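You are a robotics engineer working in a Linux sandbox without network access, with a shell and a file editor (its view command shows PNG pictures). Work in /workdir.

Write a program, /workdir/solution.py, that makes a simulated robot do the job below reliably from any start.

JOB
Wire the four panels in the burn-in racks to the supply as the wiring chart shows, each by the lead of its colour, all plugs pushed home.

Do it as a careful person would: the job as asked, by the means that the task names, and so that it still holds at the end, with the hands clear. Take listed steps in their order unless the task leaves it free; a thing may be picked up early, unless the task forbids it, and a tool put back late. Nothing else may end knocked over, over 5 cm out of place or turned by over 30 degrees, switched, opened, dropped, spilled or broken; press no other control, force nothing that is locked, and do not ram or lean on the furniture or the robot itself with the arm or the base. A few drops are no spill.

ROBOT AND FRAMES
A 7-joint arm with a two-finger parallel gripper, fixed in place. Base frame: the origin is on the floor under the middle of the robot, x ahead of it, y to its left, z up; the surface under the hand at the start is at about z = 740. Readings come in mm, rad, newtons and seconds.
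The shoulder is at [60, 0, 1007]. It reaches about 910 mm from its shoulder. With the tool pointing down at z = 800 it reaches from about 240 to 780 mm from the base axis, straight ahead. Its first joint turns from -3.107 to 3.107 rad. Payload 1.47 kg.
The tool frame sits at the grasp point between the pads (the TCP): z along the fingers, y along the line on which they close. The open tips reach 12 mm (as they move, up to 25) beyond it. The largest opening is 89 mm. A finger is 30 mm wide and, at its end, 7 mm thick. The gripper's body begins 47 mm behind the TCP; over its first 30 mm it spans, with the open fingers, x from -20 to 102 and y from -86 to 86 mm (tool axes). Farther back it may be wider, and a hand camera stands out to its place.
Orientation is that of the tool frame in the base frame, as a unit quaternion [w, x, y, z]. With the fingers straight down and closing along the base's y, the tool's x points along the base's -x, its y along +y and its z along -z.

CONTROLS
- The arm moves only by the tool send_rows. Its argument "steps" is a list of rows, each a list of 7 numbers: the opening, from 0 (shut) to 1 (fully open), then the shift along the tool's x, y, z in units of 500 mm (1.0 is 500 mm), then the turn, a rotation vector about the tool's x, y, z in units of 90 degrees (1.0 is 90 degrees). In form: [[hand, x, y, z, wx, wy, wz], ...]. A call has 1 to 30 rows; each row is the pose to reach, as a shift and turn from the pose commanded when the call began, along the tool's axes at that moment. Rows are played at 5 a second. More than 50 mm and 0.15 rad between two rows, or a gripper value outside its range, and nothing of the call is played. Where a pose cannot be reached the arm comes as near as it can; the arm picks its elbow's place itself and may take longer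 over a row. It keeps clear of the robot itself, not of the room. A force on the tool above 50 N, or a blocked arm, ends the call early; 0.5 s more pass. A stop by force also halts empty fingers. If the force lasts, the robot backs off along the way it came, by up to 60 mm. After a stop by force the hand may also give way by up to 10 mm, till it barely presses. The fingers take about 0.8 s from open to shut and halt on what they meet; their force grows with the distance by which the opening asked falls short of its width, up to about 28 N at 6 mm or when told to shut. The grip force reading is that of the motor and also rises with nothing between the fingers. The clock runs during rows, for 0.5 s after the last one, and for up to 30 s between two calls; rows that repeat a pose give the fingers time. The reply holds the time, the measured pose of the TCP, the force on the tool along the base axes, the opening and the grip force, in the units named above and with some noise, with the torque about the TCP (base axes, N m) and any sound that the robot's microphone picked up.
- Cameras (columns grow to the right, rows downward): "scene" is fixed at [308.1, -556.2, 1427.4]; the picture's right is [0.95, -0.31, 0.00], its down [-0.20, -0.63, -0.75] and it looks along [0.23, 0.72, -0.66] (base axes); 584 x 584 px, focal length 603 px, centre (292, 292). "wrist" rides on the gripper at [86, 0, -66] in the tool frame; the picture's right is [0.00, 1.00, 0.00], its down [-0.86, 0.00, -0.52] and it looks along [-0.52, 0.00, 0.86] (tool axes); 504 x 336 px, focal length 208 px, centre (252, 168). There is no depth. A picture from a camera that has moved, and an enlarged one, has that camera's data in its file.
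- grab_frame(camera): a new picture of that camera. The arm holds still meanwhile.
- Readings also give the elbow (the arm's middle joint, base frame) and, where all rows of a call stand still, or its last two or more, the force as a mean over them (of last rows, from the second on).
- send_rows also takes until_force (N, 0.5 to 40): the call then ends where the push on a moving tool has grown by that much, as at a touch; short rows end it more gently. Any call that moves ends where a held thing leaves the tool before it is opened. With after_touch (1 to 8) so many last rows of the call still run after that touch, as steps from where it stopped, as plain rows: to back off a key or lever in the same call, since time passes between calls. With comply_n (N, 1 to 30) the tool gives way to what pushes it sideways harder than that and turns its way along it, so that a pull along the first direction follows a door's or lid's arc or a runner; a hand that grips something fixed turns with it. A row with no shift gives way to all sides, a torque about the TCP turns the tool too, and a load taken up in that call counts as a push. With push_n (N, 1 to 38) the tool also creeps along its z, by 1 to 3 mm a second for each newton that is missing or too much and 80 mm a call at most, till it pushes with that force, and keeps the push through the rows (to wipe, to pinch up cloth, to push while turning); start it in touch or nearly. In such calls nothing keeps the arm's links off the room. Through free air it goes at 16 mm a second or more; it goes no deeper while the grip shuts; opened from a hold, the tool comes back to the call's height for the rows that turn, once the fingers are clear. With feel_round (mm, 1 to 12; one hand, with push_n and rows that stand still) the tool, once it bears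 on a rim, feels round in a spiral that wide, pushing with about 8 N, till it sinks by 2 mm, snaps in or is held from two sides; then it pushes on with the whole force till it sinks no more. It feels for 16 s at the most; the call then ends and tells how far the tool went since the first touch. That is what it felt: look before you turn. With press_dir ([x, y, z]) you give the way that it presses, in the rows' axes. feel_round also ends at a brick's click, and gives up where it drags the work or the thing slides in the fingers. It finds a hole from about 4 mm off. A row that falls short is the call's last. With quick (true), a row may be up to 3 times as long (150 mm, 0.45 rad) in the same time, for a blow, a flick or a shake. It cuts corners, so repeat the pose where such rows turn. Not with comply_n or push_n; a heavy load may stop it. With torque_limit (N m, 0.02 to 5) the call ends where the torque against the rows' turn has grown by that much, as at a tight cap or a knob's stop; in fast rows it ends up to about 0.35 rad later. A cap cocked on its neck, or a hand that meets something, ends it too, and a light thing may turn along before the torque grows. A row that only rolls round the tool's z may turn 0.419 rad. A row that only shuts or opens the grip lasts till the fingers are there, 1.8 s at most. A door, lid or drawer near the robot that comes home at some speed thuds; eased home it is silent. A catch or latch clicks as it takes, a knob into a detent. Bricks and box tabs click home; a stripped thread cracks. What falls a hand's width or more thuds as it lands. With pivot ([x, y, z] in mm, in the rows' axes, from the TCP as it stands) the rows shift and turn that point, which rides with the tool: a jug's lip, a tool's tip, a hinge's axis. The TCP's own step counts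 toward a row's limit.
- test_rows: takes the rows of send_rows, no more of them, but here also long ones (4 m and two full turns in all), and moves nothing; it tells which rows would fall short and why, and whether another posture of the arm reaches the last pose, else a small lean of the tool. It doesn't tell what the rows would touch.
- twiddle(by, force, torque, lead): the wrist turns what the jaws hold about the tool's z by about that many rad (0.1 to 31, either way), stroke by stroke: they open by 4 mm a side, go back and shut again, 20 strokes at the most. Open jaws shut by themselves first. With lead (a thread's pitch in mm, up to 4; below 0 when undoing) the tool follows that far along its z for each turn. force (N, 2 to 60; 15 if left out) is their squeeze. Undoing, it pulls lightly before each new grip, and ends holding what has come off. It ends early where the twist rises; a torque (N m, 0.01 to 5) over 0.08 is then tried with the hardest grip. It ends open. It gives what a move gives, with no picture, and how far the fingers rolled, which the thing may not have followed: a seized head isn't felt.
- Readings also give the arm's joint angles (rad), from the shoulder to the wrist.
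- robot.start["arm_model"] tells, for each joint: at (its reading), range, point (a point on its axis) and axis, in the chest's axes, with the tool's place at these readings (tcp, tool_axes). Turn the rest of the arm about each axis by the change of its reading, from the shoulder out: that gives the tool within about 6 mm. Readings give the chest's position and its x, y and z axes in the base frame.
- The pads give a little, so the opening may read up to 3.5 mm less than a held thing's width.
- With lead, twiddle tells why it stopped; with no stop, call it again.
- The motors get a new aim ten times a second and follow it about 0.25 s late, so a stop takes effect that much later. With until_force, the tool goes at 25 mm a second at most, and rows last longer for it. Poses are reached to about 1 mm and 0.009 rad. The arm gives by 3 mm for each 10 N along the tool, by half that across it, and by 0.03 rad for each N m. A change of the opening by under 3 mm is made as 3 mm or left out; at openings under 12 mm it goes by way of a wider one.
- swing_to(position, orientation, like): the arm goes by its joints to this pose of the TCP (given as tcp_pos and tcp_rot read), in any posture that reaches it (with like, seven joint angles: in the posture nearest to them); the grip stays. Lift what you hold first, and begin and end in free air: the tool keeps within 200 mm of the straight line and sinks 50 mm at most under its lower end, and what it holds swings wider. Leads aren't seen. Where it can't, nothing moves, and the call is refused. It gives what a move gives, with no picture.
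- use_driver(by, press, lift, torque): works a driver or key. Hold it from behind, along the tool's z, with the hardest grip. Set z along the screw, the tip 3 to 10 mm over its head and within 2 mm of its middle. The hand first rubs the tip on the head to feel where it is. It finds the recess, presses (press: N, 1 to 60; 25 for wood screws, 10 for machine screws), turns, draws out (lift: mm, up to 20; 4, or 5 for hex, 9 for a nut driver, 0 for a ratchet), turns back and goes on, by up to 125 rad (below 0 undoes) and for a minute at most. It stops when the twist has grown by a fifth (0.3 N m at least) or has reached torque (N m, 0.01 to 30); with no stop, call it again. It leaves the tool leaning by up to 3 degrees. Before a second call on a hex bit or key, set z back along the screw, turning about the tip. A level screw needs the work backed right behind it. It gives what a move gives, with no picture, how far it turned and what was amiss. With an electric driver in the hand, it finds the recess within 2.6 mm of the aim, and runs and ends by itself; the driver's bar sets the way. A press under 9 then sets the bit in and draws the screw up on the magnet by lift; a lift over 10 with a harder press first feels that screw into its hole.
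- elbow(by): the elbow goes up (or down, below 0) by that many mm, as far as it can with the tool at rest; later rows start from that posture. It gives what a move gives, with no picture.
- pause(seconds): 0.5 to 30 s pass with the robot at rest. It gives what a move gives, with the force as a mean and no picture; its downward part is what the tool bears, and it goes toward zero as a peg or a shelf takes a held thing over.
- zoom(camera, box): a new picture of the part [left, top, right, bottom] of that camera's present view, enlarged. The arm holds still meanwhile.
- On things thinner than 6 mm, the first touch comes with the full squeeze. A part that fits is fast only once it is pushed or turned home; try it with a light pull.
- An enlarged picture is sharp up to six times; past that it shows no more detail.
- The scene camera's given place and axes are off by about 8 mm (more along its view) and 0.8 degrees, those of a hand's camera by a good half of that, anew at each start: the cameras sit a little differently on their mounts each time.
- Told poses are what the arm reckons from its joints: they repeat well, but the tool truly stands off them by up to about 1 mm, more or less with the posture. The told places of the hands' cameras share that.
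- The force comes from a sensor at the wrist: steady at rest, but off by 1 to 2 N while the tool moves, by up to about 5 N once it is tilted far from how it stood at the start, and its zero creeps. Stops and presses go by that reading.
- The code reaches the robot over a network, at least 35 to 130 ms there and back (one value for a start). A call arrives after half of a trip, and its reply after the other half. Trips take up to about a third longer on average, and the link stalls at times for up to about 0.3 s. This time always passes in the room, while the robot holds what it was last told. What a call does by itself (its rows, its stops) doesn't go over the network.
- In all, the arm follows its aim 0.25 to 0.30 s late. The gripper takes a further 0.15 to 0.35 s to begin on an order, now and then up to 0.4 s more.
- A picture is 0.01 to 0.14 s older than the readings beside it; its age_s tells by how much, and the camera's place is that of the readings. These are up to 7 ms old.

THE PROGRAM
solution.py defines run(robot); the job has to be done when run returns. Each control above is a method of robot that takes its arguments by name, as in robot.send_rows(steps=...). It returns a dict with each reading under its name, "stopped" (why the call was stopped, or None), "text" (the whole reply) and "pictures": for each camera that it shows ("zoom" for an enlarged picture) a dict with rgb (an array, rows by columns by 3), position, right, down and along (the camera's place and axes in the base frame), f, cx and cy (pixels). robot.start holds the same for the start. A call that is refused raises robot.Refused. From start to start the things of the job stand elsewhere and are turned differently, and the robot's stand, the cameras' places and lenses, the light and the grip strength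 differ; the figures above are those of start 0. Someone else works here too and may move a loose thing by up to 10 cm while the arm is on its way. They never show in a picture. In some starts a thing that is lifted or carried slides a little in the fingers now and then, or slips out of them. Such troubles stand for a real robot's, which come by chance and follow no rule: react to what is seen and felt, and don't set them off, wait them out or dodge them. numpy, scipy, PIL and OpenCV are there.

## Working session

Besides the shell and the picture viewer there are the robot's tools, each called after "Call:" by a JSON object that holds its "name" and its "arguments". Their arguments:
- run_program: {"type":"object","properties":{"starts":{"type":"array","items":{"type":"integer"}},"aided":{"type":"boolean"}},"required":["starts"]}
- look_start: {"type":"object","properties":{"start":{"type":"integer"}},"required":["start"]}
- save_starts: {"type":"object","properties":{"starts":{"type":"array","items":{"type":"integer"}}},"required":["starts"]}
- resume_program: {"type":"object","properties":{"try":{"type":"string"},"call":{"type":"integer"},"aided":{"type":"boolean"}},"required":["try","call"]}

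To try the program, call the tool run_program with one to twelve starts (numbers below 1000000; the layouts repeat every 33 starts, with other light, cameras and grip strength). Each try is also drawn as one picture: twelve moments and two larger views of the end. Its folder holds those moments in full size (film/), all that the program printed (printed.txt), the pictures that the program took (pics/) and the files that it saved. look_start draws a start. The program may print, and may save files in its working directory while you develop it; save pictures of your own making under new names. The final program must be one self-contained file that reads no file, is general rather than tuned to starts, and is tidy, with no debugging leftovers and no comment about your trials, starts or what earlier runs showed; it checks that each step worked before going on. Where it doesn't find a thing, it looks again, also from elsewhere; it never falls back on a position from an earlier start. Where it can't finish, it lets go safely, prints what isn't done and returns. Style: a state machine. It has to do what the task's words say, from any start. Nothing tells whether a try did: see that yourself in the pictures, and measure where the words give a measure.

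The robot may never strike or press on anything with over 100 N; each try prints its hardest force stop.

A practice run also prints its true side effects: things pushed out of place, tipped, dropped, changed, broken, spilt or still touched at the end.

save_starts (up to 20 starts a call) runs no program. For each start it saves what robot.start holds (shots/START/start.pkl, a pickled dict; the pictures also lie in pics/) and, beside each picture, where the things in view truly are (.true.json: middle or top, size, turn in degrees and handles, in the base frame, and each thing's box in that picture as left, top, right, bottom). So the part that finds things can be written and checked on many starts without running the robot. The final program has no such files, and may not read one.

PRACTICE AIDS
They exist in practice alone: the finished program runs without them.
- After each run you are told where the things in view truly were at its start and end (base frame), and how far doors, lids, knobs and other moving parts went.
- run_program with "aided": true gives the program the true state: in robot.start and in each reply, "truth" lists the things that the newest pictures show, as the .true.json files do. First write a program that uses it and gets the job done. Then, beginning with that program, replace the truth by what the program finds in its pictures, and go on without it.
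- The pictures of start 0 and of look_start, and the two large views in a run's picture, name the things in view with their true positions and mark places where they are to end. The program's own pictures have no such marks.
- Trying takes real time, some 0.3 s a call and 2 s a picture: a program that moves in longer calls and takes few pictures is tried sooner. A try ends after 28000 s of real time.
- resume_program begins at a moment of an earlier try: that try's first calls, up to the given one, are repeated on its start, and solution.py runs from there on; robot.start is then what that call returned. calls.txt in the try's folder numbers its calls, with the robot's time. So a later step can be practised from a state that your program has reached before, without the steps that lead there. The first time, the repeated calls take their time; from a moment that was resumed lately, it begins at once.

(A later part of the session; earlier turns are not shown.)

```bash
cd /workdir && ls && wc -l src/* && cat mk.sh && cat src/a_head.py src/b_view.py
```

```text
ba0.py
cl.py
dbg.py
dev.py
exp_ins.py
exp_look.py
exp_look2.py
exp_probe.py
exp_ret.py
geo0.py
held.py
kin.py
lib.py
mk.sh
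old
ov.py
pics
raw.py
runs
shots
show.py
sim.py
sm.py
solution.py
src
start0
t1.py
t10.py
t11.py
t12.py
t13.py
t14.py
t15.py
t16.py
t17.py
t18.py
t2.py
t3.py
t4.py
t5.py
t6.py
t7.py
t8.py
t9.py
tools.py
v
   92 src/a_head.py
   89 src/b_view.py
  147 src/c_fix.py
  236 src/d_plug.py
  155 src/e_model.py
  213 src/f_arm.py
  157 src/g_plan.py
  377 src/h_job.py
 1466 total
#!/bin/bash
# ./mk.sh dev | final
cd /workdir
python - "$@" <<'P'
import glob,sys,re
s='\n\n\n'.join(open(f).read().strip('\n') for f in sorted(glob.glob('src/*.py')))+'\n'
if sys.argv[1]=='dev':
    body=s[s.index('class Wiring'):]
    names=sorted(set(re.findall(r'(?:return|if .* else|state =) self\.(\w+)\b(?![.(\[])',body))&set(re.findall(r'def (\w+)\(self\):',body)))
    s+='STATES=%r\n'%names+open('dbg.py').read()
    if sys.argv[2:]: s+='\nRESUME=(%r,%s,%s)\n'%('/workdir/runs/'+sys.argv[2],sys.argv[3],sys.argv[4])
open('solution.py','w').write(s); compile(s,'solution.py','exec')
P
"""Wire the four burn-in panels to the supply as the wiring chart shows.

The hand camera finds the sockets (and, from them, its own place on the hand) and
reads the chart and the labels. Then each plug is picked up, measured in the fingers
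and felt into its socket; at the end every plug is checked by sight.
Lengths are in mm and angles in degrees, but for the joints (rad).
"""
import functools
import itertools
from dataclasses import dataclass, replace

import cv2
import numpy as np
from scipy import ndimage
from scipy.optimize import least_squares, linear_sum_assignment
from scipy.spatial.transform import Rotation

TABLE = 740.0
UP = np.array([0.0, 0.0, 1.0])
COLOURS = ("red", "yellow", "blue", "white")


class Trouble(Exception):
    """A step did not work out."""


# ---------------------------------------------------------------- geometry

def unit(v):
    return np.asarray(v, float) / np.linalg.norm(v)


def heading(yaw):
    return np.array([np.cos(np.radians(yaw)), np.sin(np.radians(yaw)), 0.0])


def yaw_of(v):
    return float(np.degrees(np.arctan2(v[1], v[0])))


def turn(axis, angle):
    return Rotation.from_rotvec(np.radians(angle) * np.asarray(axis, float)).as_matrix()


def rotvec(matrix):
    return Rotation.from_matrix(matrix).as_rotvec()


def frame(forward, top):
    """Axes (forward, left, top) as columns."""
    return np.stack([forward, np.cross(top, forward), top], axis=1)


def hand(yaw, tilt):
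    """Tool axes with the camera's side toward yaw and the fingers leaning that way by tilt."""
    return turn(UP, yaw) @ turn([0, 1, 0], -tilt) @ np.diag([1.0, -1.0, -1.0])


def grid(*ranges):
    return np.array(list(itertools.product(*ranges)), float)


def thinned(points, spacing):
    """One point for each cube of that size."""
    return points[np.unique(np.round(points / spacing), axis=0, return_index=True)[1]]


@dataclass
class Pose:
    at: np.ndarray
    axes: np.ndarray

    def __matmul__(self, other):
        return Pose(self.point(other.at), self.axes @ other.axes)

    def point(self, local):
        return self.at + np.asarray(local, float) @ self.axes.T

    def local(self, point):
        return (np.asarray(point, float) - self.at) @ self.axes

    def inverse(self):
        return Pose(-self.at @ self.axes, self.axes.T)

    def shifted(self, by):
        return Pose(self.at + by, self.axes)

    def toward(self, other, share):
        swing = Rotation.from_rotvec(share * rotvec(other.axes @ self.axes.T)).as_matrix()
        return Pose(self.at + share * (other.at - self.at), swing @ self.axes)


# ---------------------------------------------------------------- pictures

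CAMERA_ON_HAND = Pose(np.array([86.0, 0.0, -66.0]),
                      np.array([[0.0, -0.856, -0.517], [1.0, 0.0, 0.0], [0.0, -0.517, 0.856]]))
HUES = {"red": (2, 20), "yellow": (49, 20), "green": (152, 30), "blue": (220, 22)}


class Mount:
    """How the hand camera truly sits, relative to its told place."""

    def __init__(self):
        self.set(np.zeros(6))

    def set(self, values):
        self.error = Pose(np.array(values[:3]), Rotation.from_rotvec(np.radians(values[3:6])).as_matrix())


class View:
    """A picture of the hand camera with its geometry."""

    def __init__(self, picture, mount):
        self.rgb = np.asarray(picture["rgb"], np.float32)
        axes = np.stack([picture[k] for k in ("right", "down", "along")], axis=1)
        self.told = Pose(np.asarray(picture["position"], float), axes)
        self.mount = mount
        self.f = float(picture["f"])
        self.centre = np.array([picture["cx"], picture["cy"]], float) - 0.5

    @property
    def eye(self):
        return self.told @ self.mount.error

    def project(self, points):
        local = self.eye.local(points)
        return self.centre + self.f * local[..., :2] / np.maximum(local[..., 2:], 1.0)

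    def sees(self, points, margin=0):
        uv = self.project(points)
        return np.all((uv >= margin) & (uv < np.array(self.rgb.shape[1::-1]) - margin), axis=-1)

    def on_level(self, uv, z):
        eye, flat = self.eye, (np.asarray(uv, float) - self.centre) / self.f
        rays = np.concatenate([flat, np.ones_like(flat[..., :1])], axis=-1) @ eye.axes.T
        return eye.at + rays * (z - eye.at[2]) / np.minimum(rays[..., 2:], -1e-3)

    def pixels_per_mm(self, point):
        return self.f / self.eye.local(point)[2]


def sample(image, uv):
    """The image's values at these pixel places."""
    rows = np.ascontiguousarray(uv, np.float32).reshape(-1, uv.shape[-2], 2)
    parts = [cv2.remap(image, rows[k:k + 30000], None, cv2.INTER_LINEAR, borderMode=cv2.BORDER_REPLICATE)
             for k in range(0, len(rows), 30000)]
    return np.concatenate(parts).reshape(uv.shape[:-1] + image.shape[2:])


def ramp(x, low, high):
    return np.clip((x - low) / (high - low), 0.0, 1.0).astype(np.float32)


def tone(rgb, name, grey=None):
    """How much each pixel is of that colour, 0 to 1; grey is the brightness of the bench."""
    hue, saturation, value = cv2.split(cv2.cvtColor(rgb + 2.0, cv2.COLOR_RGB2HSV))
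    if name in HUES:
        middle, width = HUES[name]
        near = ramp(np.abs((hue - middle + 180) % 360 - 180), width + 4, width - 4)
        return near * ramp(saturation, 0.33, 0.52) * ramp(value, 14, 30)
    if name == "white":
        return ramp(value / grey, 1.15, 1.45) * ramp(saturation, 0.36, 0.26)
    return ramp(value / grey, 0.72, 0.48)


def blobs(mask, least):
    """The connected parts of a mask that have at least so many pixels."""
    labels, count = ndimage.label(mask)
    sizes = np.bincount(labels.ravel(), minlength=count + 1)
    return [labels == k for k in range(1, count + 1) if sizes[k] >= least]


def middle_of(weights):
    return np.array(ndimage.center_of_mass(weights)[::-1])


def grown(mask, by):
    disc = cv2.getStructuringElement(cv2.MORPH_ELLIPSE, (2 * int(by) + 1,) * 2)
    return cv2.dilate(mask.astype(np.uint8), disc) > 0
```

```bash
cd /workdir && cat src/c_fix.py
```

```text
# ---------------------------------------------------------------- fixtures

SLOT_HEIGHT, SLOT_PITCH = 35.5, 82.0
HOLE_HEIGHT, HOLE_PITCH = 40.0, 48.0
GLYPHS = {
    "A": "..##.. ..##.. .####. .#..#. .####. ###### #....#",
    "B": "#####. ##..## ##..## #####. ##..## ##..## #####.",
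    "C": ".####. ##..## ##.... ##.... ##.... ##..## .####.",
    "D": "####.. ##.### ##..## ##..## ##..## ##.### ####..",
    "1": ".###.. ####.. ..##.. ..##.. ..##.. ..##.. ######",
    "2": ".####. ##..## ....## ...##. .###.. ##.... ######",
    "3": ".####. ##..## ....## ..###. ....## ##..## .####.",
    "4": "...##. ..###. .####. .#.##. ##.##. ###### ...##.",
}


def find_racks(view):
    """Rough middles of the racks: pairs of red socket blocks on green boards."""
    boards = tone(view.rgb, "green") > 0.5
    blocks = [view.on_level(middle_of(blob), TABLE + SLOT_HEIGHT - 5)
              for blob in blobs(grown(tone(view.rgb, "red") > 0.5, 1), 16)
              if (grown(blob, 3) & boards).sum() > 0.12 * blob.sum()]
    return [(a + b) / 2 for a, b in itertools.combinations(blocks, 2)
            if abs(np.linalg.norm(a - b) - SLOT_PITCH) < 12 and abs(a[0] - b[0]) < 40]


def find_slots(view, near):
    """Pixel places of a rack's two slots, the left one first, or None."""
    red = tone(view.rgb, "red") > 0.5
    redness = view.rgb[..., 0] - view.rgb[..., 1:].mean(axis=2)
    found = []
    for blob in blobs(ndimage.binary_fill_holes(red) & ~red, 20):
        inner = grown(blob, 2)
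        rim = np.median(redness[grown(inner, 1) & ~inner])
        uv = middle_of(ramp(redness / max(rim, 1.0), 0.8, 0.2) * inner)
        outline = view.on_level(np.argwhere(blob)[:, ::-1], TABLE + SLOT_HEIGHT)[:, :2]
        short, long = sorted(cv2.minAreaRect(outline.astype(np.float32))[1])
        place = view.on_level(uv, TABLE + SLOT_HEIGHT)
        if 2 < short < 9.5 and 8 < long < 16 and np.linalg.norm(place - near) < 110:
            found.append((place, uv))
    found.sort(key=lambda item: -item[0][1])
    for a, b in itertools.combinations(found, 2):
        if abs(np.linalg.norm(a[0] - b[0]) - SLOT_PITCH) < 7:
            return np.array([a[1], b[1]])
    return None


def find_holes(view):
    """Pixel places of the supply's four round sockets, from left to right, or None."""
    bright = view.rgb.mean(axis=2)
    share = bright / (ndimage.grey_closing(bright, size=(45, 45)) + 1)
    found = []
    for blob in blobs(ndimage.binary_fill_holes(share < 0.65), 60):
        outline = max(cv2.findContours(blob.astype(np.uint8), cv2.RETR_EXTERNAL, cv2.CHAIN_APPROX_NONE)[0], key=len)
        if len(outline) < 12 or blob.sum() > 2500:
            continue
        wide, high = cv2.fitEllipse(outline)[1]
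        if abs(np.pi * (wide + 1) * (high + 1) / 4 / blob.sum() - 1) < 0.07:
            core = ndimage.binary_erosion(blob, iterations=2)
            uv = middle_of(np.maximum(ramp(share, 0.85, 0.45) * grown(blob, 2), core))
            found.append((view.on_level(uv, TABLE + HOLE_HEIGHT), uv))
    found.sort(key=lambda item: -item[0][1])
    for four in itertools.combinations(found[:20], 4):
        steps = np.diff([place for place, _ in four], axis=0)
        if np.abs(steps - steps.mean(axis=0)).max() < 2.5 and abs(np.linalg.norm(steps[1]) - HOLE_PITCH) < 6:
            return np.array([uv for _, uv in four])
    return None


def triangulate(mount, sightings, heights):
    """Fit the camera's mount and the sockets' places to all sightings: (view, socket numbers, pixels)."""
    places = np.zeros((len(heights), 3))
    for view, numbers, uv in sightings:
        places[numbers] = view.on_level(uv, TABLE + heights[numbers[0]])

    def misses(x):
        mount.set(x[:6])
        points = x[6:].reshape(-1, 3)
        seen = [(view.project(points[numbers]) - uv).ravel() / view.pixels_per_mm(points[numbers[0]])
                for view, numbers, uv in sightings]
        level = (points[:, 2] - TABLE - heights) / 6
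        gaps = np.linalg.norm(points[[0, 2, 4]] - points[[1, 3, 7]], axis=1)
        spacing = gaps - [SLOT_PITCH, SLOT_PITCH, 3 * HOLE_PITCH]
        return np.concatenate(seen + [x[:3] / 25, x[3:6] / 3, level, spacing])

    fit = least_squares(misses, np.r_[np.zeros(6), places.ravel()], loss="soft_l1", f_scale=0.5)
    return fit.x[6:].reshape(-1, 3), float(np.sqrt(np.mean(misses(fit.x) ** 2)))


def glyph_scores(patch, names):
    """How well the bright sign in the middle of a patch matches each of these glyphs."""
    patch = cv2.normalize(patch, None, 0, 255, cv2.NORM_MINMAX).astype(np.uint8)
    mask = cv2.threshold(patch, 0, 1, cv2.THRESH_BINARY + cv2.THRESH_OTSU)[1]
    inside = [blob for blob in blobs(mask, 0.015 * mask.size) if blob.sum() == blob[1:-1, 1:-1].sum()]
    if not inside:
        return np.zeros(len(names))
    sign = max(inside, key=np.sum)
    sign = sign[ndimage.find_objects(sign.astype(int))[0]].astype(np.float32)
    sign = cv2.resize(sign, (6, 7), interpolation=cv2.INTER_AREA).ravel()
    shapes = [[cell == "#" for cell in GLYPHS[name].replace(" ", "")] for name in names]
    return np.nan_to_num([np.corrcoef(sign, shape)[0, 1] for shape in shapes])


def label_scores(view, centre, right, up, names, dark=False):
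    """Glyph scores of a label that spans centre +- right and +- up."""
    across, down = np.meshgrid(np.linspace(-1, 1, 72), np.linspace(-1, 1, 72))
    points = centre + across[..., None] * right - down[..., None] * up
    if not view.sees(centre, 8):
        return np.zeros(len(names))
    return glyph_scores(sample(view.rgb, view.project(points)).mean(axis=2) * (-1 if dark else 1), names)


def assign(scores, names):
    """Give each of four signs its own name; None where the signs leave a doubt."""
    scores = np.asarray(scores)
    rows, columns = linear_sum_assignment(-scores)
    best = scores[rows, columns]
    return [names[k] for k in columns] if np.sort(best)[1] > 0.55 else None


def read_chart(view):
    """The chart's rows as (panel, colour, channel), or None."""
    value = view.rgb.max(axis=2)
    dark = value < 0.5 * np.percentile(value, 85)
    solid = ndimage.binary_opening(ndimage.binary_fill_holes(dark), np.ones((19, 19)))
    tiles = []
    for blob in blobs(solid, 400):
        x, y, wide, high = cv2.boundingRect(blob.astype(np.uint8))
        surround = grown(blob, 6) & ~grown(blob, 3)
        if 0.7 < wide / high < 1.7 and blob.sum() > 0.7 * wide * high and dark[surround].mean() < 0.25:
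            patch = np.where(blob, value, np.percentile(value[blob], 20))[y:y + high, x:x + wide]
            patch = cv2.resize(patch.astype(np.float32), (72, 72))
            if glyph_scores(patch, GLYPHS).max() > 0.5:
                tiles.append((middle_of(blob), patch))
    if len(tiles) != 8:
        return None
    tiles.sort(key=lambda tile: tile[0][0])
    left, right = (sorted(side, key=lambda tile: tile[0][1]) for side in (tiles[:4], tiles[4:]))
    panels = assign([glyph_scores(patch, "ABCD") for _, patch in left], "ABCD")
    channels = assign([glyph_scores(patch, "1234") for _, patch in right], "1234")
    bars = np.array([np.linspace(a[0], b[0], 30)[6:-6] for a, b in zip(left, right)])
    bands = bars[:, None] + grid([0], np.linspace(-0.35, 0.35, 15))[:, None] * np.linalg.norm(left[1][0] - left[0][0])
    tones = np.array([sample(tone(view.rgb, name), bands).mean(axis=2).max(axis=1) for name in COLOURS[:3]]).T
    colours = assign(np.c_[tones, 1 - tones.max(axis=1)], COLOURS)
    return list(zip(panels, colours, channels)) if panels and colours and channels else None
```

```bash
cd /workdir && cat src/d_plug.py
```

```text
# ---------------------------------------------------------------- plugs
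# A plug's frame sits in the middle of its body: x toward the tip, y across its width.

def ring(radius, corners=8):
    angles = (np.arange(corners) + 0.5) * 2 * np.pi / corners
    return radius * np.stack([np.cos(angles), np.sin(angles)], axis=1)


def rounded_box(half_width, half_height, corner):
    return np.concatenate([grid([-half_width, half_width], [corner - half_height, half_height - corner]),
                           grid([corner - half_width, half_width - corner], [-half_height, half_height])])


def solid_between(*sections):
    """Corner points of a solid through these sections, each (x, outline in y and z)."""
    return np.array([[x, y, z] for x, outline in sections for y, z in outline])


def outline_of(view, pose, corners, hidden_by=None):
    """Points along a part's outline in the picture: in the plug's frame, and their outward ways."""
    uv = view.project(pose.point(corners))
    hull = cv2.convexHull(uv.astype(np.float32), returnPoints=False).ravel()
    points, ways = [], []
    for a, b in zip(hull, np.roll(hull, -1)):
        count = int(round(np.linalg.norm(uv[b] - uv[a]) / view.pixels_per_mm(pose.at) / 1.5))
        for share in (np.arange(count) + 0.5) / max(count, 1):
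            points.append(corners[a] + share * (corners[b] - corners[a]))
            ways.append(unit((uv[b] - uv[a])[::-1] * [1, -1]))
    points, ways = np.reshape(points, (-1, 3)), np.reshape(ways, (-1, 2))
    if hidden_by is not None and len(points):
        cover = cv2.convexHull(view.project(pose.point(hidden_by)).astype(np.float32))
        margin = 0.5 * view.pixels_per_mm(pose.at)
        free = [cv2.pointPolygonTest(cover, (float(u), float(v)), True) < -margin
                for u, v in view.project(pose.point(points))]
        points, ways = points[free], ways[free]
    return points, ways


@dataclass(eq=False)
class Shape:
    kind: str
    width: float
    half_height: float
    tip_length: float
    body: np.ndarray
    tip: np.ndarray

    @property
    def opening(self):
        """How wide the fingers come down round the plug."""
        return self.width + 12

    def outline(self, view, pose):
        """The outline's points and outward ways, and how many of them, the first, belong to the body."""
        parts = [outline_of(view, pose, self.body), outline_of(view, pose, self.tip, self.body),
                 outline_of(view, pose, SLEEVE, self.body)]
        return *(np.concatenate(column) for column in zip(*parts)), len(parts[0][0])


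def flat_shape(half_width, half_height, blade):
    end, side = rounded_box(half_width - 0.6, half_height - 0.6, 0.4), rounded_box(half_width, half_height, 0.9)
    return Shape("flat", 2 * half_width, half_height, 7.0,
                 solid_between((-12.9, end), (-12.3, side), (12.3, side), (12.9, end)),
                 solid_between((HALF_LENGTH, rounded_box(*blade, 0.2)), (19.8, rounded_box(*blade, 0.2))))


AXIS_HEIGHT, HALF_LENGTH, LEAD_THICKNESS = 6.0, 13.0, 4.0
SLEEVE = solid_between((-HALF_LENGTH, ring(4.0)), (-22, ring(2.9)))
FLAT = flat_shape(7.5, 6.0, (5.1, 2.0))
FLAT_ON_EDGE = flat_shape(6.0, 7.5, (2.0, 5.1))
ROUND = Shape("round", 12.0, 6.0, 10.0,
              solid_between((-HALF_LENGTH, ring(6.0)), (HALF_LENGTH, ring(6.0))),
              solid_between((HALF_LENGTH, ring(2.6)), (21, ring(2.6)), (22.6, ring(1.5))))


class PlugFinder:
    """Finds and measures the lead of one colour, and its plugs, in one picture."""

    def __init__(self, view, colour):
        self.view, self.colour = view, colour
        self.rgb = rgb = cv2.GaussianBlur(view.rgb, (0, 0), 0.7)
        value = rgb.max(axis=2)
        plain = (value - rgb.min(axis=2) < 0.25 * value) & (value > 0.45 * np.percentile(value, 75))
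        self.grey = float(np.median(value[plain])) if plain.any() else 100.0
        self.own = tone(rgb, colour, self.grey)
        self.dark = tone(rgb, "black", self.grey)
        self.root = np.sqrt(rgb / self.grey).astype(np.float32)

    def others(self):
        """How much each pixel is of the colour of another lead."""
        return np.max([tone(self.rgb, colour, self.grey) for colour in COLOURS if colour != self.colour], axis=0)

    def thin(self):
        """How much each pixel is of the colour, in something no thicker than a lead."""
        size = int(9 * self.view.f / (self.view.eye.at[2] - TABLE))
        return self.own * ~grown(cv2.erode(self.own, np.ones((size, size))) > 0.4, size * 0.7 + 1)

    def cluttered(self, points):
        """Whether another lead is seen at each point."""
        return (sample(self.others, self.view.project(points)) > 0.5) & self.view.sees(points)

    def probe(self, image, places, axes, local):
        """The image's values at these local points, for each place and each of the axes."""
        return sample(image, self.view.project(places[:, None, None] + np.einsum("aij,pj->api", axes, local)))

    def like_plug(self, places, axes):
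        """How much the picture looks like a plug at each place, with each of these axes."""
        body = self.probe(self.own, places, axes, grid(np.linspace(-9, 9, 5), [-3.5, 0, 3.5], [3.5])).mean(axis=-1)
        sleeve = self.probe(self.dark, places, axes, grid([-16, -18.5], [0], [1])).mean(axis=-1)
        neck = self.probe(self.dark, places, axes, grid([-18], [-8, 8], [0])).min(axis=-1)
        flanks = self.probe(self.own, places, axes, grid([-8, 0, 8], [-12, 12], [0])).mean(axis=-1)
        lead = self.probe(self.own, places, axes, grid([-26], [-4, -2, 0, 2, 4], [0])).max(axis=-1)
        return body ** 2 * sleeve * (1 - 0.5 * neck) * (1 - 0.5 * flanks) * (0.6 + 0.4 * lead)

    def patches(self, room, height, thinnest, thickest):
        """Places at that height over the open bench that lie this deep (mm) within the colour."""
        depth = cv2.distanceTransform((self.own > 0.4).astype(np.uint8), cv2.DIST_L2, 3)
        pixels = np.argwhere(depth > 0)[:, ::-1]
        places = self.view.on_level(pixels, TABLE + height)
        thickness = depth[pixels[:, 1], pixels[:, 0]] * self.view.eye.local(places)[:, 2] / self.view.f
        places = thinned(places[(thickness > thinnest) & (thickness < thickest)], 1.5)
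        return places[room.open_bench(places, self.view.eye.at)]

    def plugs(self, room):
        """Rough poses of the plugs on the bench, the likeliest first."""
        places = self.patches(room, AXIS_HEIGHT + 3.5, 3, 14) - 3.5 * UP
        if not len(places):
            return []
        axes = np.array([turn(UP, yaw) for yaw in range(0, 360, 8)])
        scores = np.concatenate([self.like_plug(places[k:k + 200], axes) for k in range(0, len(places), 200)])
        found = []
        while scores.max() > 0.25 and len(found) < 4:
            k, a = np.unravel_index(scores.argmax(), scores.shape)
            found.append(Pose(places[k], axes[a]))
            scores[np.linalg.norm(places - places[k], axis=1) < 20] = 0
        return found

    def coloured(self, pose):
        """How much of the top of a plug's body has the right colour."""
        return float(sample(self.own, self.view.project(pose.point(grid(np.arange(-10, 11, 2), [-2, 0, 2], [5])))).mean())

    def shows(self, pose):
        """Whether a plug's colour and its dark sleeve are seen where they would be, in light or in shade."""
        own = tone(self.rgb, self.colour, 0.5 * self.grey)
        body = sample(own, self.view.project(pose.point(grid(np.arange(-10, 5, 2), [-2, 0, 2], [0]))))
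        sleeve = sample(self.dark, self.view.project(pose.point(grid([-19, -20, -21], [-1, 0, 1], [0]))))
        return body.mean() > 0.5 and sleeve.mean() > 0.4

    def contrast(self, outline, places, axes, gap):
        """How well an outline lies on the picture's edges and round the colour, for many poses."""
        points, ways, inner = outline
        scale = self.view.pixels_per_mm(places[0])
        uv = self.view.project(places[:, None] + points @ axes.transpose(0, 2, 1))
        step = ways * max(gap * scale, 1.0)
        edges = np.linalg.norm(sample(self.root, uv - step) - sample(self.root, uv + step), axis=-1)
        filled = sample(self.own, uv[:, :inner] - ways[:inner] * 1.5 * scale).mean(axis=1)
        return (edges / (edges + 0.3)).mean(axis=1), filled


@dataclass
class Sighting:
    shape: Shape
    pose: Pose
    contrast: float
    coloured: float

    @property
    def sure(self):
        return self.contrast > 0.27 and self.coloured > 0.4


def fit_plug(finders, shape, pose, spread):
    """Move the pose till the plug's outline lies on the pictures' edges.

    spread: how far it may be off, along and about its own axes.
    """
    chance = np.random.default_rng(0)
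    spread = np.array(spread, float) + 1e-3
    moved, scatter, best = np.zeros(6), np.eye(6), pose
    for gap in (1.8, 1.5, 1.2, 1.0, 0.8, 0.6, 0.5, 0.4, 0.3, 0.3, 0.3, 0.3):
        tries = moved + chance.normal(size=(400, 6)) @ scatter.T
        tries[0] = moved
        places = pose.point(tries[:, :3] * spread[:3])
        axes = pose.axes @ Rotation.from_rotvec(np.radians(tries[:, 3:] * spread[3:])).as_matrix()
        contrast, filled = np.mean([finder.contrast(shape.outline(finder.view, best), places, axes, gap)
                                    for finder in finders], axis=0)
        elite = tries[np.argsort(-(contrast + 0.15 * filled - 0.002 * (tries ** 2).sum(axis=1)))[:24]]
        scatter = np.linalg.cholesky((elite - moved).T @ (elite - moved) / len(elite) + 1e-6 * np.eye(6))
        moved = elite.mean(axis=0)
        best = pose @ Pose(moved[:3] * spread[:3], Rotation.from_rotvec(np.radians(moved[3:] * spread[3:])).as_matrix())
    return Sighting(shape, best, float(contrast[0]), max(finder.coloured(best) for finder in finders))


def identify(finders, pose, kinds):
    """The best fitting shape of these kinds for a plug that lies about there."""
    fits = []
    for shape in (shape for shape in (ROUND, FLAT, FLAT_ON_EDGE) if shape.kind in kinds):
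        lying = pose.shifted((shape.half_height - AXIS_HEIGHT) * UP)
        fits.append(fit_plug(finders[:1], shape, lying, [3, 2.5, 0, 0, 0, 8]))
        if len(finders) > 1:
            propped = fit_plug(finders, shape, fits[-1].pose, [0.8, 0.8, 1.5, 5, 4, 2])
            raised = propped.pose.at[2] > lying.at[2] + 1 or abs(propped.pose.axes[2, 0]) > 0.08
            fits[-1] = propped if raised else replace(propped, pose=fits[-1].pose)
    return max(fits, key=lambda sighting: sighting.contrast)


# ---------------------------------------------------------------- leads

def lead_points(finders, room):
    """Points on a lead, clear of the fixtures, that pictures from several places agree on."""
    first, *others = finders
    pixels = np.argwhere(first.thin > 0.6)[:, ::-1]
    if not len(pixels):
        return np.zeros((0, 3))
    places = np.array([first.view.on_level(pixels, TABLE + height) for height in range(-4, 120, 2)])
    agree = np.min([sample(other.thin, other.view.project(places)) * other.view.sees(places) for other in others], axis=0)
    best = ndimage.gaussian_filter1d(agree, 1.5, axis=0).argmax(axis=0), np.arange(len(pixels))
    places = thinned(places[best][agree[best] > 0.5], 2)
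    return places[room.distance(places, room.plates) > 3]


def find_pinches(own, others):
    """Poses along a lead where it runs straight and the fingers can take it by itself."""
    everything, found = np.concatenate([own, others]), []
    for point in thinned(own, 8):
        near = own[np.linalg.norm(own - point, axis=1) < 20]
        middle = near.mean(axis=0)
        pose = Pose(middle, turn(UP, yaw_of(np.linalg.svd(near - middle, full_matrices=False)[2][0])))
        along, across, above = pose.local(everything).T
        between = (np.abs(along) < 20) & (np.abs(across) < 15) & (above > -16)
        stray = (np.abs(across) > 6) | (np.arange(len(everything)) >= len(own))
        if np.ptp(pose.local(near)[:, 0]) > 27 and (between & stray).sum() < 3:
            found.append(pose)
    return found
```

```bash
cd /workdir && cat src/e_model.py src/f_arm.py
```

```text
# ---------------------------------------------------------------- the arm and the room, as models

JOINT_MARGINS = np.array([[0.1, 1.0, 0.1, 0.5, 0.1, 0.1, 0.25], [0.1, 0.1, 0.1, 0.35, 0.1, 0.1, 0.25]])
POSTURE_PULL = np.array([0.1, 0.0, 1.2, 0.0, 0.05, 0.0, 0.0])
FULL_OPENING = 89.0
WRIST = np.array([0.0, 0.0, -250.0])


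class Chain:
    """The arm's kinematics, from the model that the robot gives."""

    def __init__(self, start):
        model = start["arm_model"]
        chest = Pose(np.array(start["chest position"]), np.array(start["chest axes"]).T)
        self.rest = np.array(model["at"])
        self.low, self.high = np.array(model["range"]).T + JOINT_MARGINS * [[1], [-1]]
        self.points = chest.point(model["point"])
        self.ways = np.array([unit(chest.axes @ axis) for axis in model["axis"]])
        self.tool = chest @ Pose(np.array(model["tcp"]), Rotation.from_matrix(np.array(model["tool_axes"]).T).as_matrix())

    def forward(self, joints):
        """The tool's pose and its Jacobian, with shifts in units of 300 mm."""
        swings = Rotation.from_rotvec(self.ways * (joints - self.rest)[:, None]).as_matrix()
        link, points, ways = Pose(np.zeros(3), np.eye(3)), [], []
        for point, way, swing in zip(self.points, self.ways, swings):
            points.append(link.point(point))
            ways.append(link.axes @ way)
            link = link @ Pose(point - swing @ point, swing)
        tool = link @ self.tool
        return tool, np.vstack([np.cross(ways, tool.at - np.array(points)).T / 300, np.transpose(ways)])

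    def solve_near(self, pose, start):
        """Joint angles near the given ones and clear of their limits, and whether they reach the pose."""
        joints = start
        for step in range(50):
            tool, jacobian = self.forward(joints)
            miss = np.r_[(pose.at - tool.at) / 300, rotvec(pose.axes @ tool.axes.T)]
            if step > 15 and np.linalg.norm(miss) < 1e-3:
                return joints, True
            damping = 1e-4 if step < 40 else 1e-2
            inverse = jacobian.T @ np.linalg.inv(jacobian @ jacobian.T + damping * np.eye(6))
            pull = POSTURE_PULL * (start - joints) * (step < 15)
            change = inverse @ miss + pull - inverse @ jacobian @ pull
            change /= max(1.0, np.abs(change).max() / 0.4)
            joints = np.clip(joints + change, self.low, self.high)
        return joints, False

    def solve(self, pose):
        """Joint angles that reach the pose with the elbow up, or None."""
        outward = yaw_of(pose.point(WRIST) - self.points[0])
        roll = (outward - yaw_of(pose.axes[:, 1]) + 270) % 360 - 180
        lean = np.arcsin(np.clip(pose.axes[:, 2] @ heading(outward), -1, 1))
        found = []
        for angle in np.radians([roll, -roll]):
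            joints, reached = self.solve_near(pose, np.array([np.radians(outward), 0.4, 0, 1.7, 0, 1.05 - lean ** 3, angle]))
            found += [joints] if reached else []
            if reached and strain(joints) < 0.3:
                break
        return min(found, key=strain, default=None)


def strain(joints):
    """How far a posture is from having the elbow straight up and the wrist bent forward."""
    return abs(joints[2]) + max(0.4 - joints[5], 0)


def loft(first, last, steps):
    """Points on the skin between two outlines."""
    rims = [np.concatenate([np.linspace(a, b, 4, endpoint=False) for a, b in zip(rim, np.roll(rim, -1, axis=0))])
            for rim in (np.array(first, float), np.array(last, float))]
    return np.linspace(*rims, steps).reshape(-1, 3)


def section(xs, ys, z):
    return [[xs[0], ys[0], z], [xs[1], ys[0], z], [xs[1], ys[1], z], [xs[0], ys[1], z]]


def side_view(corners, y):
    return [[x, y, z] for x, z in corners]


PAD = [(16, -16), (16, 21), (14.8, 23.8), (12, 25), (-12, 25), (-14.8, 23.8), (-16, 21), (-16, -16)]
CAMERA_BOX = [(92, -102), (111, -90), (99, -68), (79, -80)]
HAND_BODY = np.concatenate([
    loft(section((-24, 24), (-52, 52), -48), section((-38, 38), (-45, 45), -156), 10),
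    loft(section((-45, 45), (-45, 45), -156), section((-50, 50), (-50, 50), -300), 8),
    loft(section((-55, -31), (-17, 17), -86), section((-55, -31), (-17, 17), -123), 4),
    loft(section((30, 45), (-10, 10), -125), section((85, 100), (-10, 10), -95), 5),
    loft(side_view(CAMERA_BOX, -21), side_view(CAMERA_BOX, 21), 5)])


@functools.lru_cache
def hand_points(opening):
    """Points on the hand's skin, in the tool's frame."""
    half = opening / 2
    finger = np.concatenate([
        loft(side_view(PAD, half), side_view(PAD, half + 7), 2),
        loft(section((-8, 8), (half + 7, half + 14), 15), section((-10, 10), (half + 7, half + 16), -12), 4),
        loft(section((-10, 10), (half + 7, half + 16), -12), section((-12, 12), (40, max(60, half + 42)), -45), 5)])
    return np.concatenate([finger, finger * [1, -1, 1], HAND_BODY])


@dataclass
class Box:
    pose: Pose
    low: tuple
    high: tuple

    def distance(self, points):
        """From each point to the box; below 0 inside it."""
        local = self.pose.local(points)
        beyond = np.maximum(self.low - local, local - self.high)
        return np.linalg.norm(np.maximum(beyond, 0), axis=-1) + np.minimum(beyond.max(axis=-1), 0)


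class Room:
    """The fixtures on the bench, the plugs in them and the space that their leads may take, as boxes."""

    def __init__(self):
        self.fixtures, self.plates, self.plugs, self.leads = [], [], {}, []

    def add_rack(self, base):
        self.plates.append(Box(base, (-110, -100, 0), (250, 72, 4)))
        self.fixtures += [Box(base, (-88, -86, 0), (230, 58, 29)), Box(base, (-53, -100, 0), (-38, 72, 37))]
        self.fixtures += [Box(base, (-9, y - 9, 0), (9, y + 9, SLOT_HEIGHT)) for y in (-SLOT_PITCH / 2, SLOT_PITCH / 2)]

    def add_supply(self, base):
        """The supply, and the chart on its stand behind it."""
        self.fixtures += [Box(base, (0, -103, 0), (110, 103, 86)), Box(base, (130, -175, 0), (400, 175, 330))]

    def add_plug(self, name, socket, toward):
        """A plug in its socket, with a lead that arches from it down toward that place."""
        self.plugs[name] = Box(socket, (-65, -8, -8), (0, 8, 8))
        ends = np.array([socket.point([-55, 0, 0]), toward])
        self.leads.append(Box(Pose(np.zeros(3), np.eye(3)), ends.min(axis=0) - [50, 25, 100], ends.max(axis=0) + 25))

    def distance(self, points, more=()):
        """From each point to the nearest fixture or plug, or to one of these further boxes."""
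        boxes = [*self.fixtures, *self.plugs.values(), *more]
        return np.min([box.distance(points) for box in boxes] + [np.full(np.shape(points)[:-1], 1000.0)], axis=0)

    def open_bench(self, places, eye):
        """Whether each place lies on the bare bench, with no box between it and the eye."""
        rays = (eye - places) / (eye - places)[:, 2:]
        sight = places[:, None] + rays[:, None] * np.arange(0, 90, 8)[:, None]
        return ((self.distance(sight).min(axis=1) > 2) & (self.distance(places * [1, 1, 0] + TABLE * UP, self.plates) > 2)
                & (np.linalg.norm(places[:, :2], axis=1) < 900) & (places[:, 0] > 220))

    def clearance(self, pose, opening):
        """How far the hand stays from the boxes, and its body from the bench."""
        return min(self.distance(pose.point(hand_points(opening))).min(), pose.point(HAND_BODY)[:, 2].min() - TABLE)

    def headroom(self, pose, points, more=()):
        """How far these points of the tool stay from the boxes and from the leads on the bench."""
        return min(self.distance(pose.point(points), more).min(), pose.point(points)[:, 2].min() - TABLE - 15)
# ---------------------------------------------------------------- moving and looking

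def camera_on(point, distance, yaw, tilt):
    """The tool's pose that has the hand camera look at the point from that far."""
    axes = hand(yaw, tilt)
    return Pose(point - axes @ CAMERA_ON_HAND.point([0, 0, distance]), axes)


def line(start, goal, step):
    angle = np.linalg.norm(rotvec(goal.axes @ start.axes.T))
    count = int(max(1, np.ceil(np.linalg.norm(goal.at - start.at) / step), np.ceil(angle / 0.12)))
    return [start.toward(goal, k / count) for k in range(1, count + 1)]


class Arm:
    """Moves the hand clear of the room, and takes its pictures."""

    def __init__(self, robot):
        self.robot, self.chain, self.room, self.mount = robot, Chain(robot.start), Room(), Mount()
        self.sounds = []
        self.note(robot.start)
        self.aim, self.opening, self.unloaded = self.pose, FULL_OPENING, self.force

    def note(self, reply):
        self.pose = Pose(np.array(reply["tcp_pos"], float), Rotation.from_quat(np.roll(reply["tcp_rot"], -1)).as_matrix())
        self.joints, self.width = np.array(reply["joint angles"]), reply["gripper_width"]
        self.force = np.array(reply["wrist_force"], float)
        self.sounds += [str(reply["heard"])] if reply.get("heard") else []
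        return reply

    def heard(self, sound):
        """Whether that sound was picked up since it was last asked for."""
        before, self.sounds = self.sounds, [heard for heard in self.sounds if sound not in heard]
        return before != self.sounds

    def play(self, poses, **options):
        """One call through these poses; `aim` follows the pose that the robot was last told."""
        rows = [[self.opening / FULL_OPENING, *self.aim.local(pose.at) / 500,
                 *rotvec(self.aim.axes.T @ pose.axes) / (np.pi / 2)] for pose in poses]
        reply = self.note(self.robot.send_rows(steps=np.array(rows).tolist(), **options))
        self.aim = self.pose if reply["stopped"] or "push_n" in options else poses[-1]
        return reply

    def arrived(self, goal):
        return np.linalg.norm(self.pose.at - goal.at) < 2 and np.linalg.norm(rotvec(self.pose.axes.T @ goal.axes)) < 0.025

    def move(self, goal, step=20):
        """Go a short, straight way to a pose in free air."""
        for _ in range(3):
            stopped = self.play(line(self.aim, goal, step))["stopped"]
            if stopped:
                raise Trouble(f"a move ended early: {stopped}")
            if self.arrived(goal):
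                return
            self.aim = self.pose
        raise Trouble("the hand does not get to its goal")

    def touch(self, goal, force=4, step=3):
        """Go slowly toward the goal; tells whether something was met on the way."""
        start = self.aim
        met = self.play(line(start, goal, step), until_force=force)["stopped"]
        if met:
            way = unit(goal.at - start.at)
            self.aim = Pose(start.at + way * ((self.pose.at - start.at) @ way), start.axes)
        return bool(met)

    def grip(self, opening):
        self.opening = opening
        self.play([self.aim] * 3)

    def hops(self, goal, last, level):
        """Postures that rise to the level, take the wrist straight across and come down."""
        start, end = (pose.shifted(max(level - pose.at[2], 0) * UP) for pose in (self.aim, goal))
        across = end.point(WRIST) - start.point(WRIST)
        count = int(np.ceil(max(np.linalg.norm(across) / 200, np.abs(last - self.joints).max() / 1.2, 1)))
        stops = [(start, self.joints)] if level > self.aim.at[2] + 1 else []
        for share in np.arange(1, count) / count:
            joints = self.joints + share * (last - self.joints)
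            axes = self.chain.forward(joints)[0].axes
            stops.append((Pose(start.point(WRIST) + share * across - axes @ WRIST, axes), joints))
        stops += [(end, last)] if level > goal.at[2] + 1 else []
        return [self.chain.solve_near(pose, joints)[0] for pose, joints in stops] + [last]

    def route(self, goal, load):
        """The lowest hops to the goal that keep the hand and its load clear of the room, or None."""
        last = self.chain.solve(goal)
        if last is None:
            raise Trouble("the pose is out of reach")
        points = np.concatenate([hand_points(self.opening), load])
        ends = [self.chain.forward(joints)[0] for joints in (self.joints, last)]
        least = min(12, *(self.room.headroom(end, points) - 3 for end in ends))
        leads = [box for box in self.room.leads if all(box.distance(end.point(points)).min() > least for end in ends)]
        for boxes, rise in itertools.product((leads, []), [-1000, *range(0, 200, 25)]):
            hops = self.hops(goal, last, max(self.aim.at[2], goal.at[2]) + rise)
            if all(self.room.headroom(self.chain.forward(joints)[0], points, boxes) >= least
                   for a, b in zip([self.joints] + hops, hops) for joints in np.linspace(a, b, 10)[1:]):
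                return hops
        return None

    def swing(self, pose, joints):
        """Go by the joints, or straight where the robot finds no way for that."""
        turned = np.roll(Rotation.from_matrix(pose.axes).as_quat(), 1)
        try:
            reply = self.note(self.robot.swing_to(position=pose.at.tolist(), orientation=turned.tolist(), like=joints.tolist()))
            self.aim = self.pose if reply["stopped"] else pose
        except self.robot.Refused:
            reply = self.play(line(self.aim, pose, 40))
            self.aim = self.pose
        if reply["stopped"]:
            raise Trouble(f"a move ended early: {reply['stopped']}")

    def travel(self, goal, load=np.zeros((0, 3))):
        """Go to a pose in free air, with these points of a load."""
        hops = self.route(goal, load)
        if hops is None:
            self.back_off()
            hops = self.route(goal, load)
        if hops is None:
            raise Trouble("there is no free way")
        for joints in hops[:-1]:
            self.swing(self.chain.forward(joints)[0], joints)
        self.swing(goal, hops[-1])
        if not self.arrived(goal):
            self.aim = self.pose
            self.move(goal)

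    def back_off(self):
        """Rise, and come toward the middle of the arm's reach, as far as nothing is in the way."""
        out = unit(self.aim.at * [1, 1, 0])
        inward = np.clip(480 - self.aim.at @ out, -60, 60) * out
        for shift in (30 * UP, 40 * UP + inward):
            self.touch(self.aim.shifted(shift), 12, 10)
        self.aim = self.pose

    def press(self, target, way, most):
        """Steer the tool along the line through the target, then push straight on till a snap or that force.

        The arm gives sideways under a push, so each step also takes away the side force.
        """
        for _ in range(25):
            force, miss = self.force - self.unloaded, target.at - self.pose.at
            push = -force @ way
            if any("snap" in sound for sound in self.sounds) or push > most or miss @ way < -6:
                break
            if push < 3.5 and miss @ way > 3:
                step = 2 * way + 0.7 * (miss - (miss @ way) * way)
            else:
                step = 3.5 * way + 0.35 * (force + push * way)
            self.play([self.aim.shifted(step)])
        self.play([Pose(self.pose.at, self.aim.axes)])

    def draw_out(self, way, length):
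        """Pull straight along the way till the tool has come that far."""
        start = self.pose.at
        for _ in range(20):
            force = self.force - self.unloaded
            pull = -force @ way
            if (self.pose.at - start) @ way > length or pull > 30:
                break
            self.play([self.aim.shifted(5 * way + 0.35 * (force + pull * way))])
        self.play([Pose(self.pose.at, self.aim.axes)])
        return (self.pose.at - start) @ way > length - 2

    def slip_out(self, path):
        """Follow the path gently; where a lead holds the hand back, give way and shake it off."""
        for _ in range(5):
            if not self.play(path[:30], until_force=3.5)["stopped"]:
                return
            reached = int(np.argmin([np.linalg.norm(pose.at - self.pose.at) for pose in path]))
            path = path[max(reached - 2, 0):]
            self.play([path[0].shifted(side * path[0].axes[:, 1]) for side in (0, 5, -5, 5, -5, 0)])
        raise Trouble("a lead holds the hand back")

    def can_follow(self, path, opening):
        """Whether the hand can go straight from pose to pose, clear of the room."""
        joints = self.chain.solve(path[0])
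        if joints is None:
            return False
        for pose in (pose for start, goal in zip(path, path[1:]) for pose in line(start, goal, 30)):
            joints, reached = self.chain.solve_near(pose, joints)
            if not reached or self.room.clearance(pose, opening) < 3:
                return False
        return True

    def free(self, pose):
        """Whether the open hand can stand there."""
        return self.room.headroom(pose, hand_points(FULL_OPENING), self.room.leads) > 10 and self.chain.solve(pose) is not None

    def go_to_one_of(self, poses):
        pose = next((pose for pose in poses if self.free(pose)), None)
        if pose is None:
            raise Trouble("no place to look from can be reached")
        self.travel(pose)
        if self.opening < FULL_OPENING:
            self.grip(FULL_OPENING)

    def picture(self, point=None, zoom=1.0):
        """A picture of the hand camera, enlarged round the point."""
        if point is None:
            return View(self.robot.grab_frame(camera="wrist")["pictures"]["wrist"], self.mount)
        lens = self.robot.start["pictures"]["wrist"]
        whole = np.array(lens["rgb"].shape[1::-1])
        size = np.round(whole / zoom)
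        local = (self.pose @ CAMERA_ON_HAND @ self.mount.error).local(point)
        corner = np.round(np.clip(whole / 2 + lens["f"] * local[:2] / local[2] - size / 2, 0, whole - size))
        box = np.r_[corner, corner + size].astype(int).tolist()
        return View(self.robot.zoom(camera="wrist", box=box)["pictures"]["zoom"], self.mount)

    def look(self, point, distance, yaw, tilt, zoom, short=0.0):
        """A picture of the point, with the camera aimed that far short of it."""
        self.go_to_one_of(camera_on(point - short * heading(yaw), distance + more, yaw, tilt + lean)
                          for lean in (0, -10, 10) for more in (0, 30, 60))
        return self.picture(point, zoom)
```

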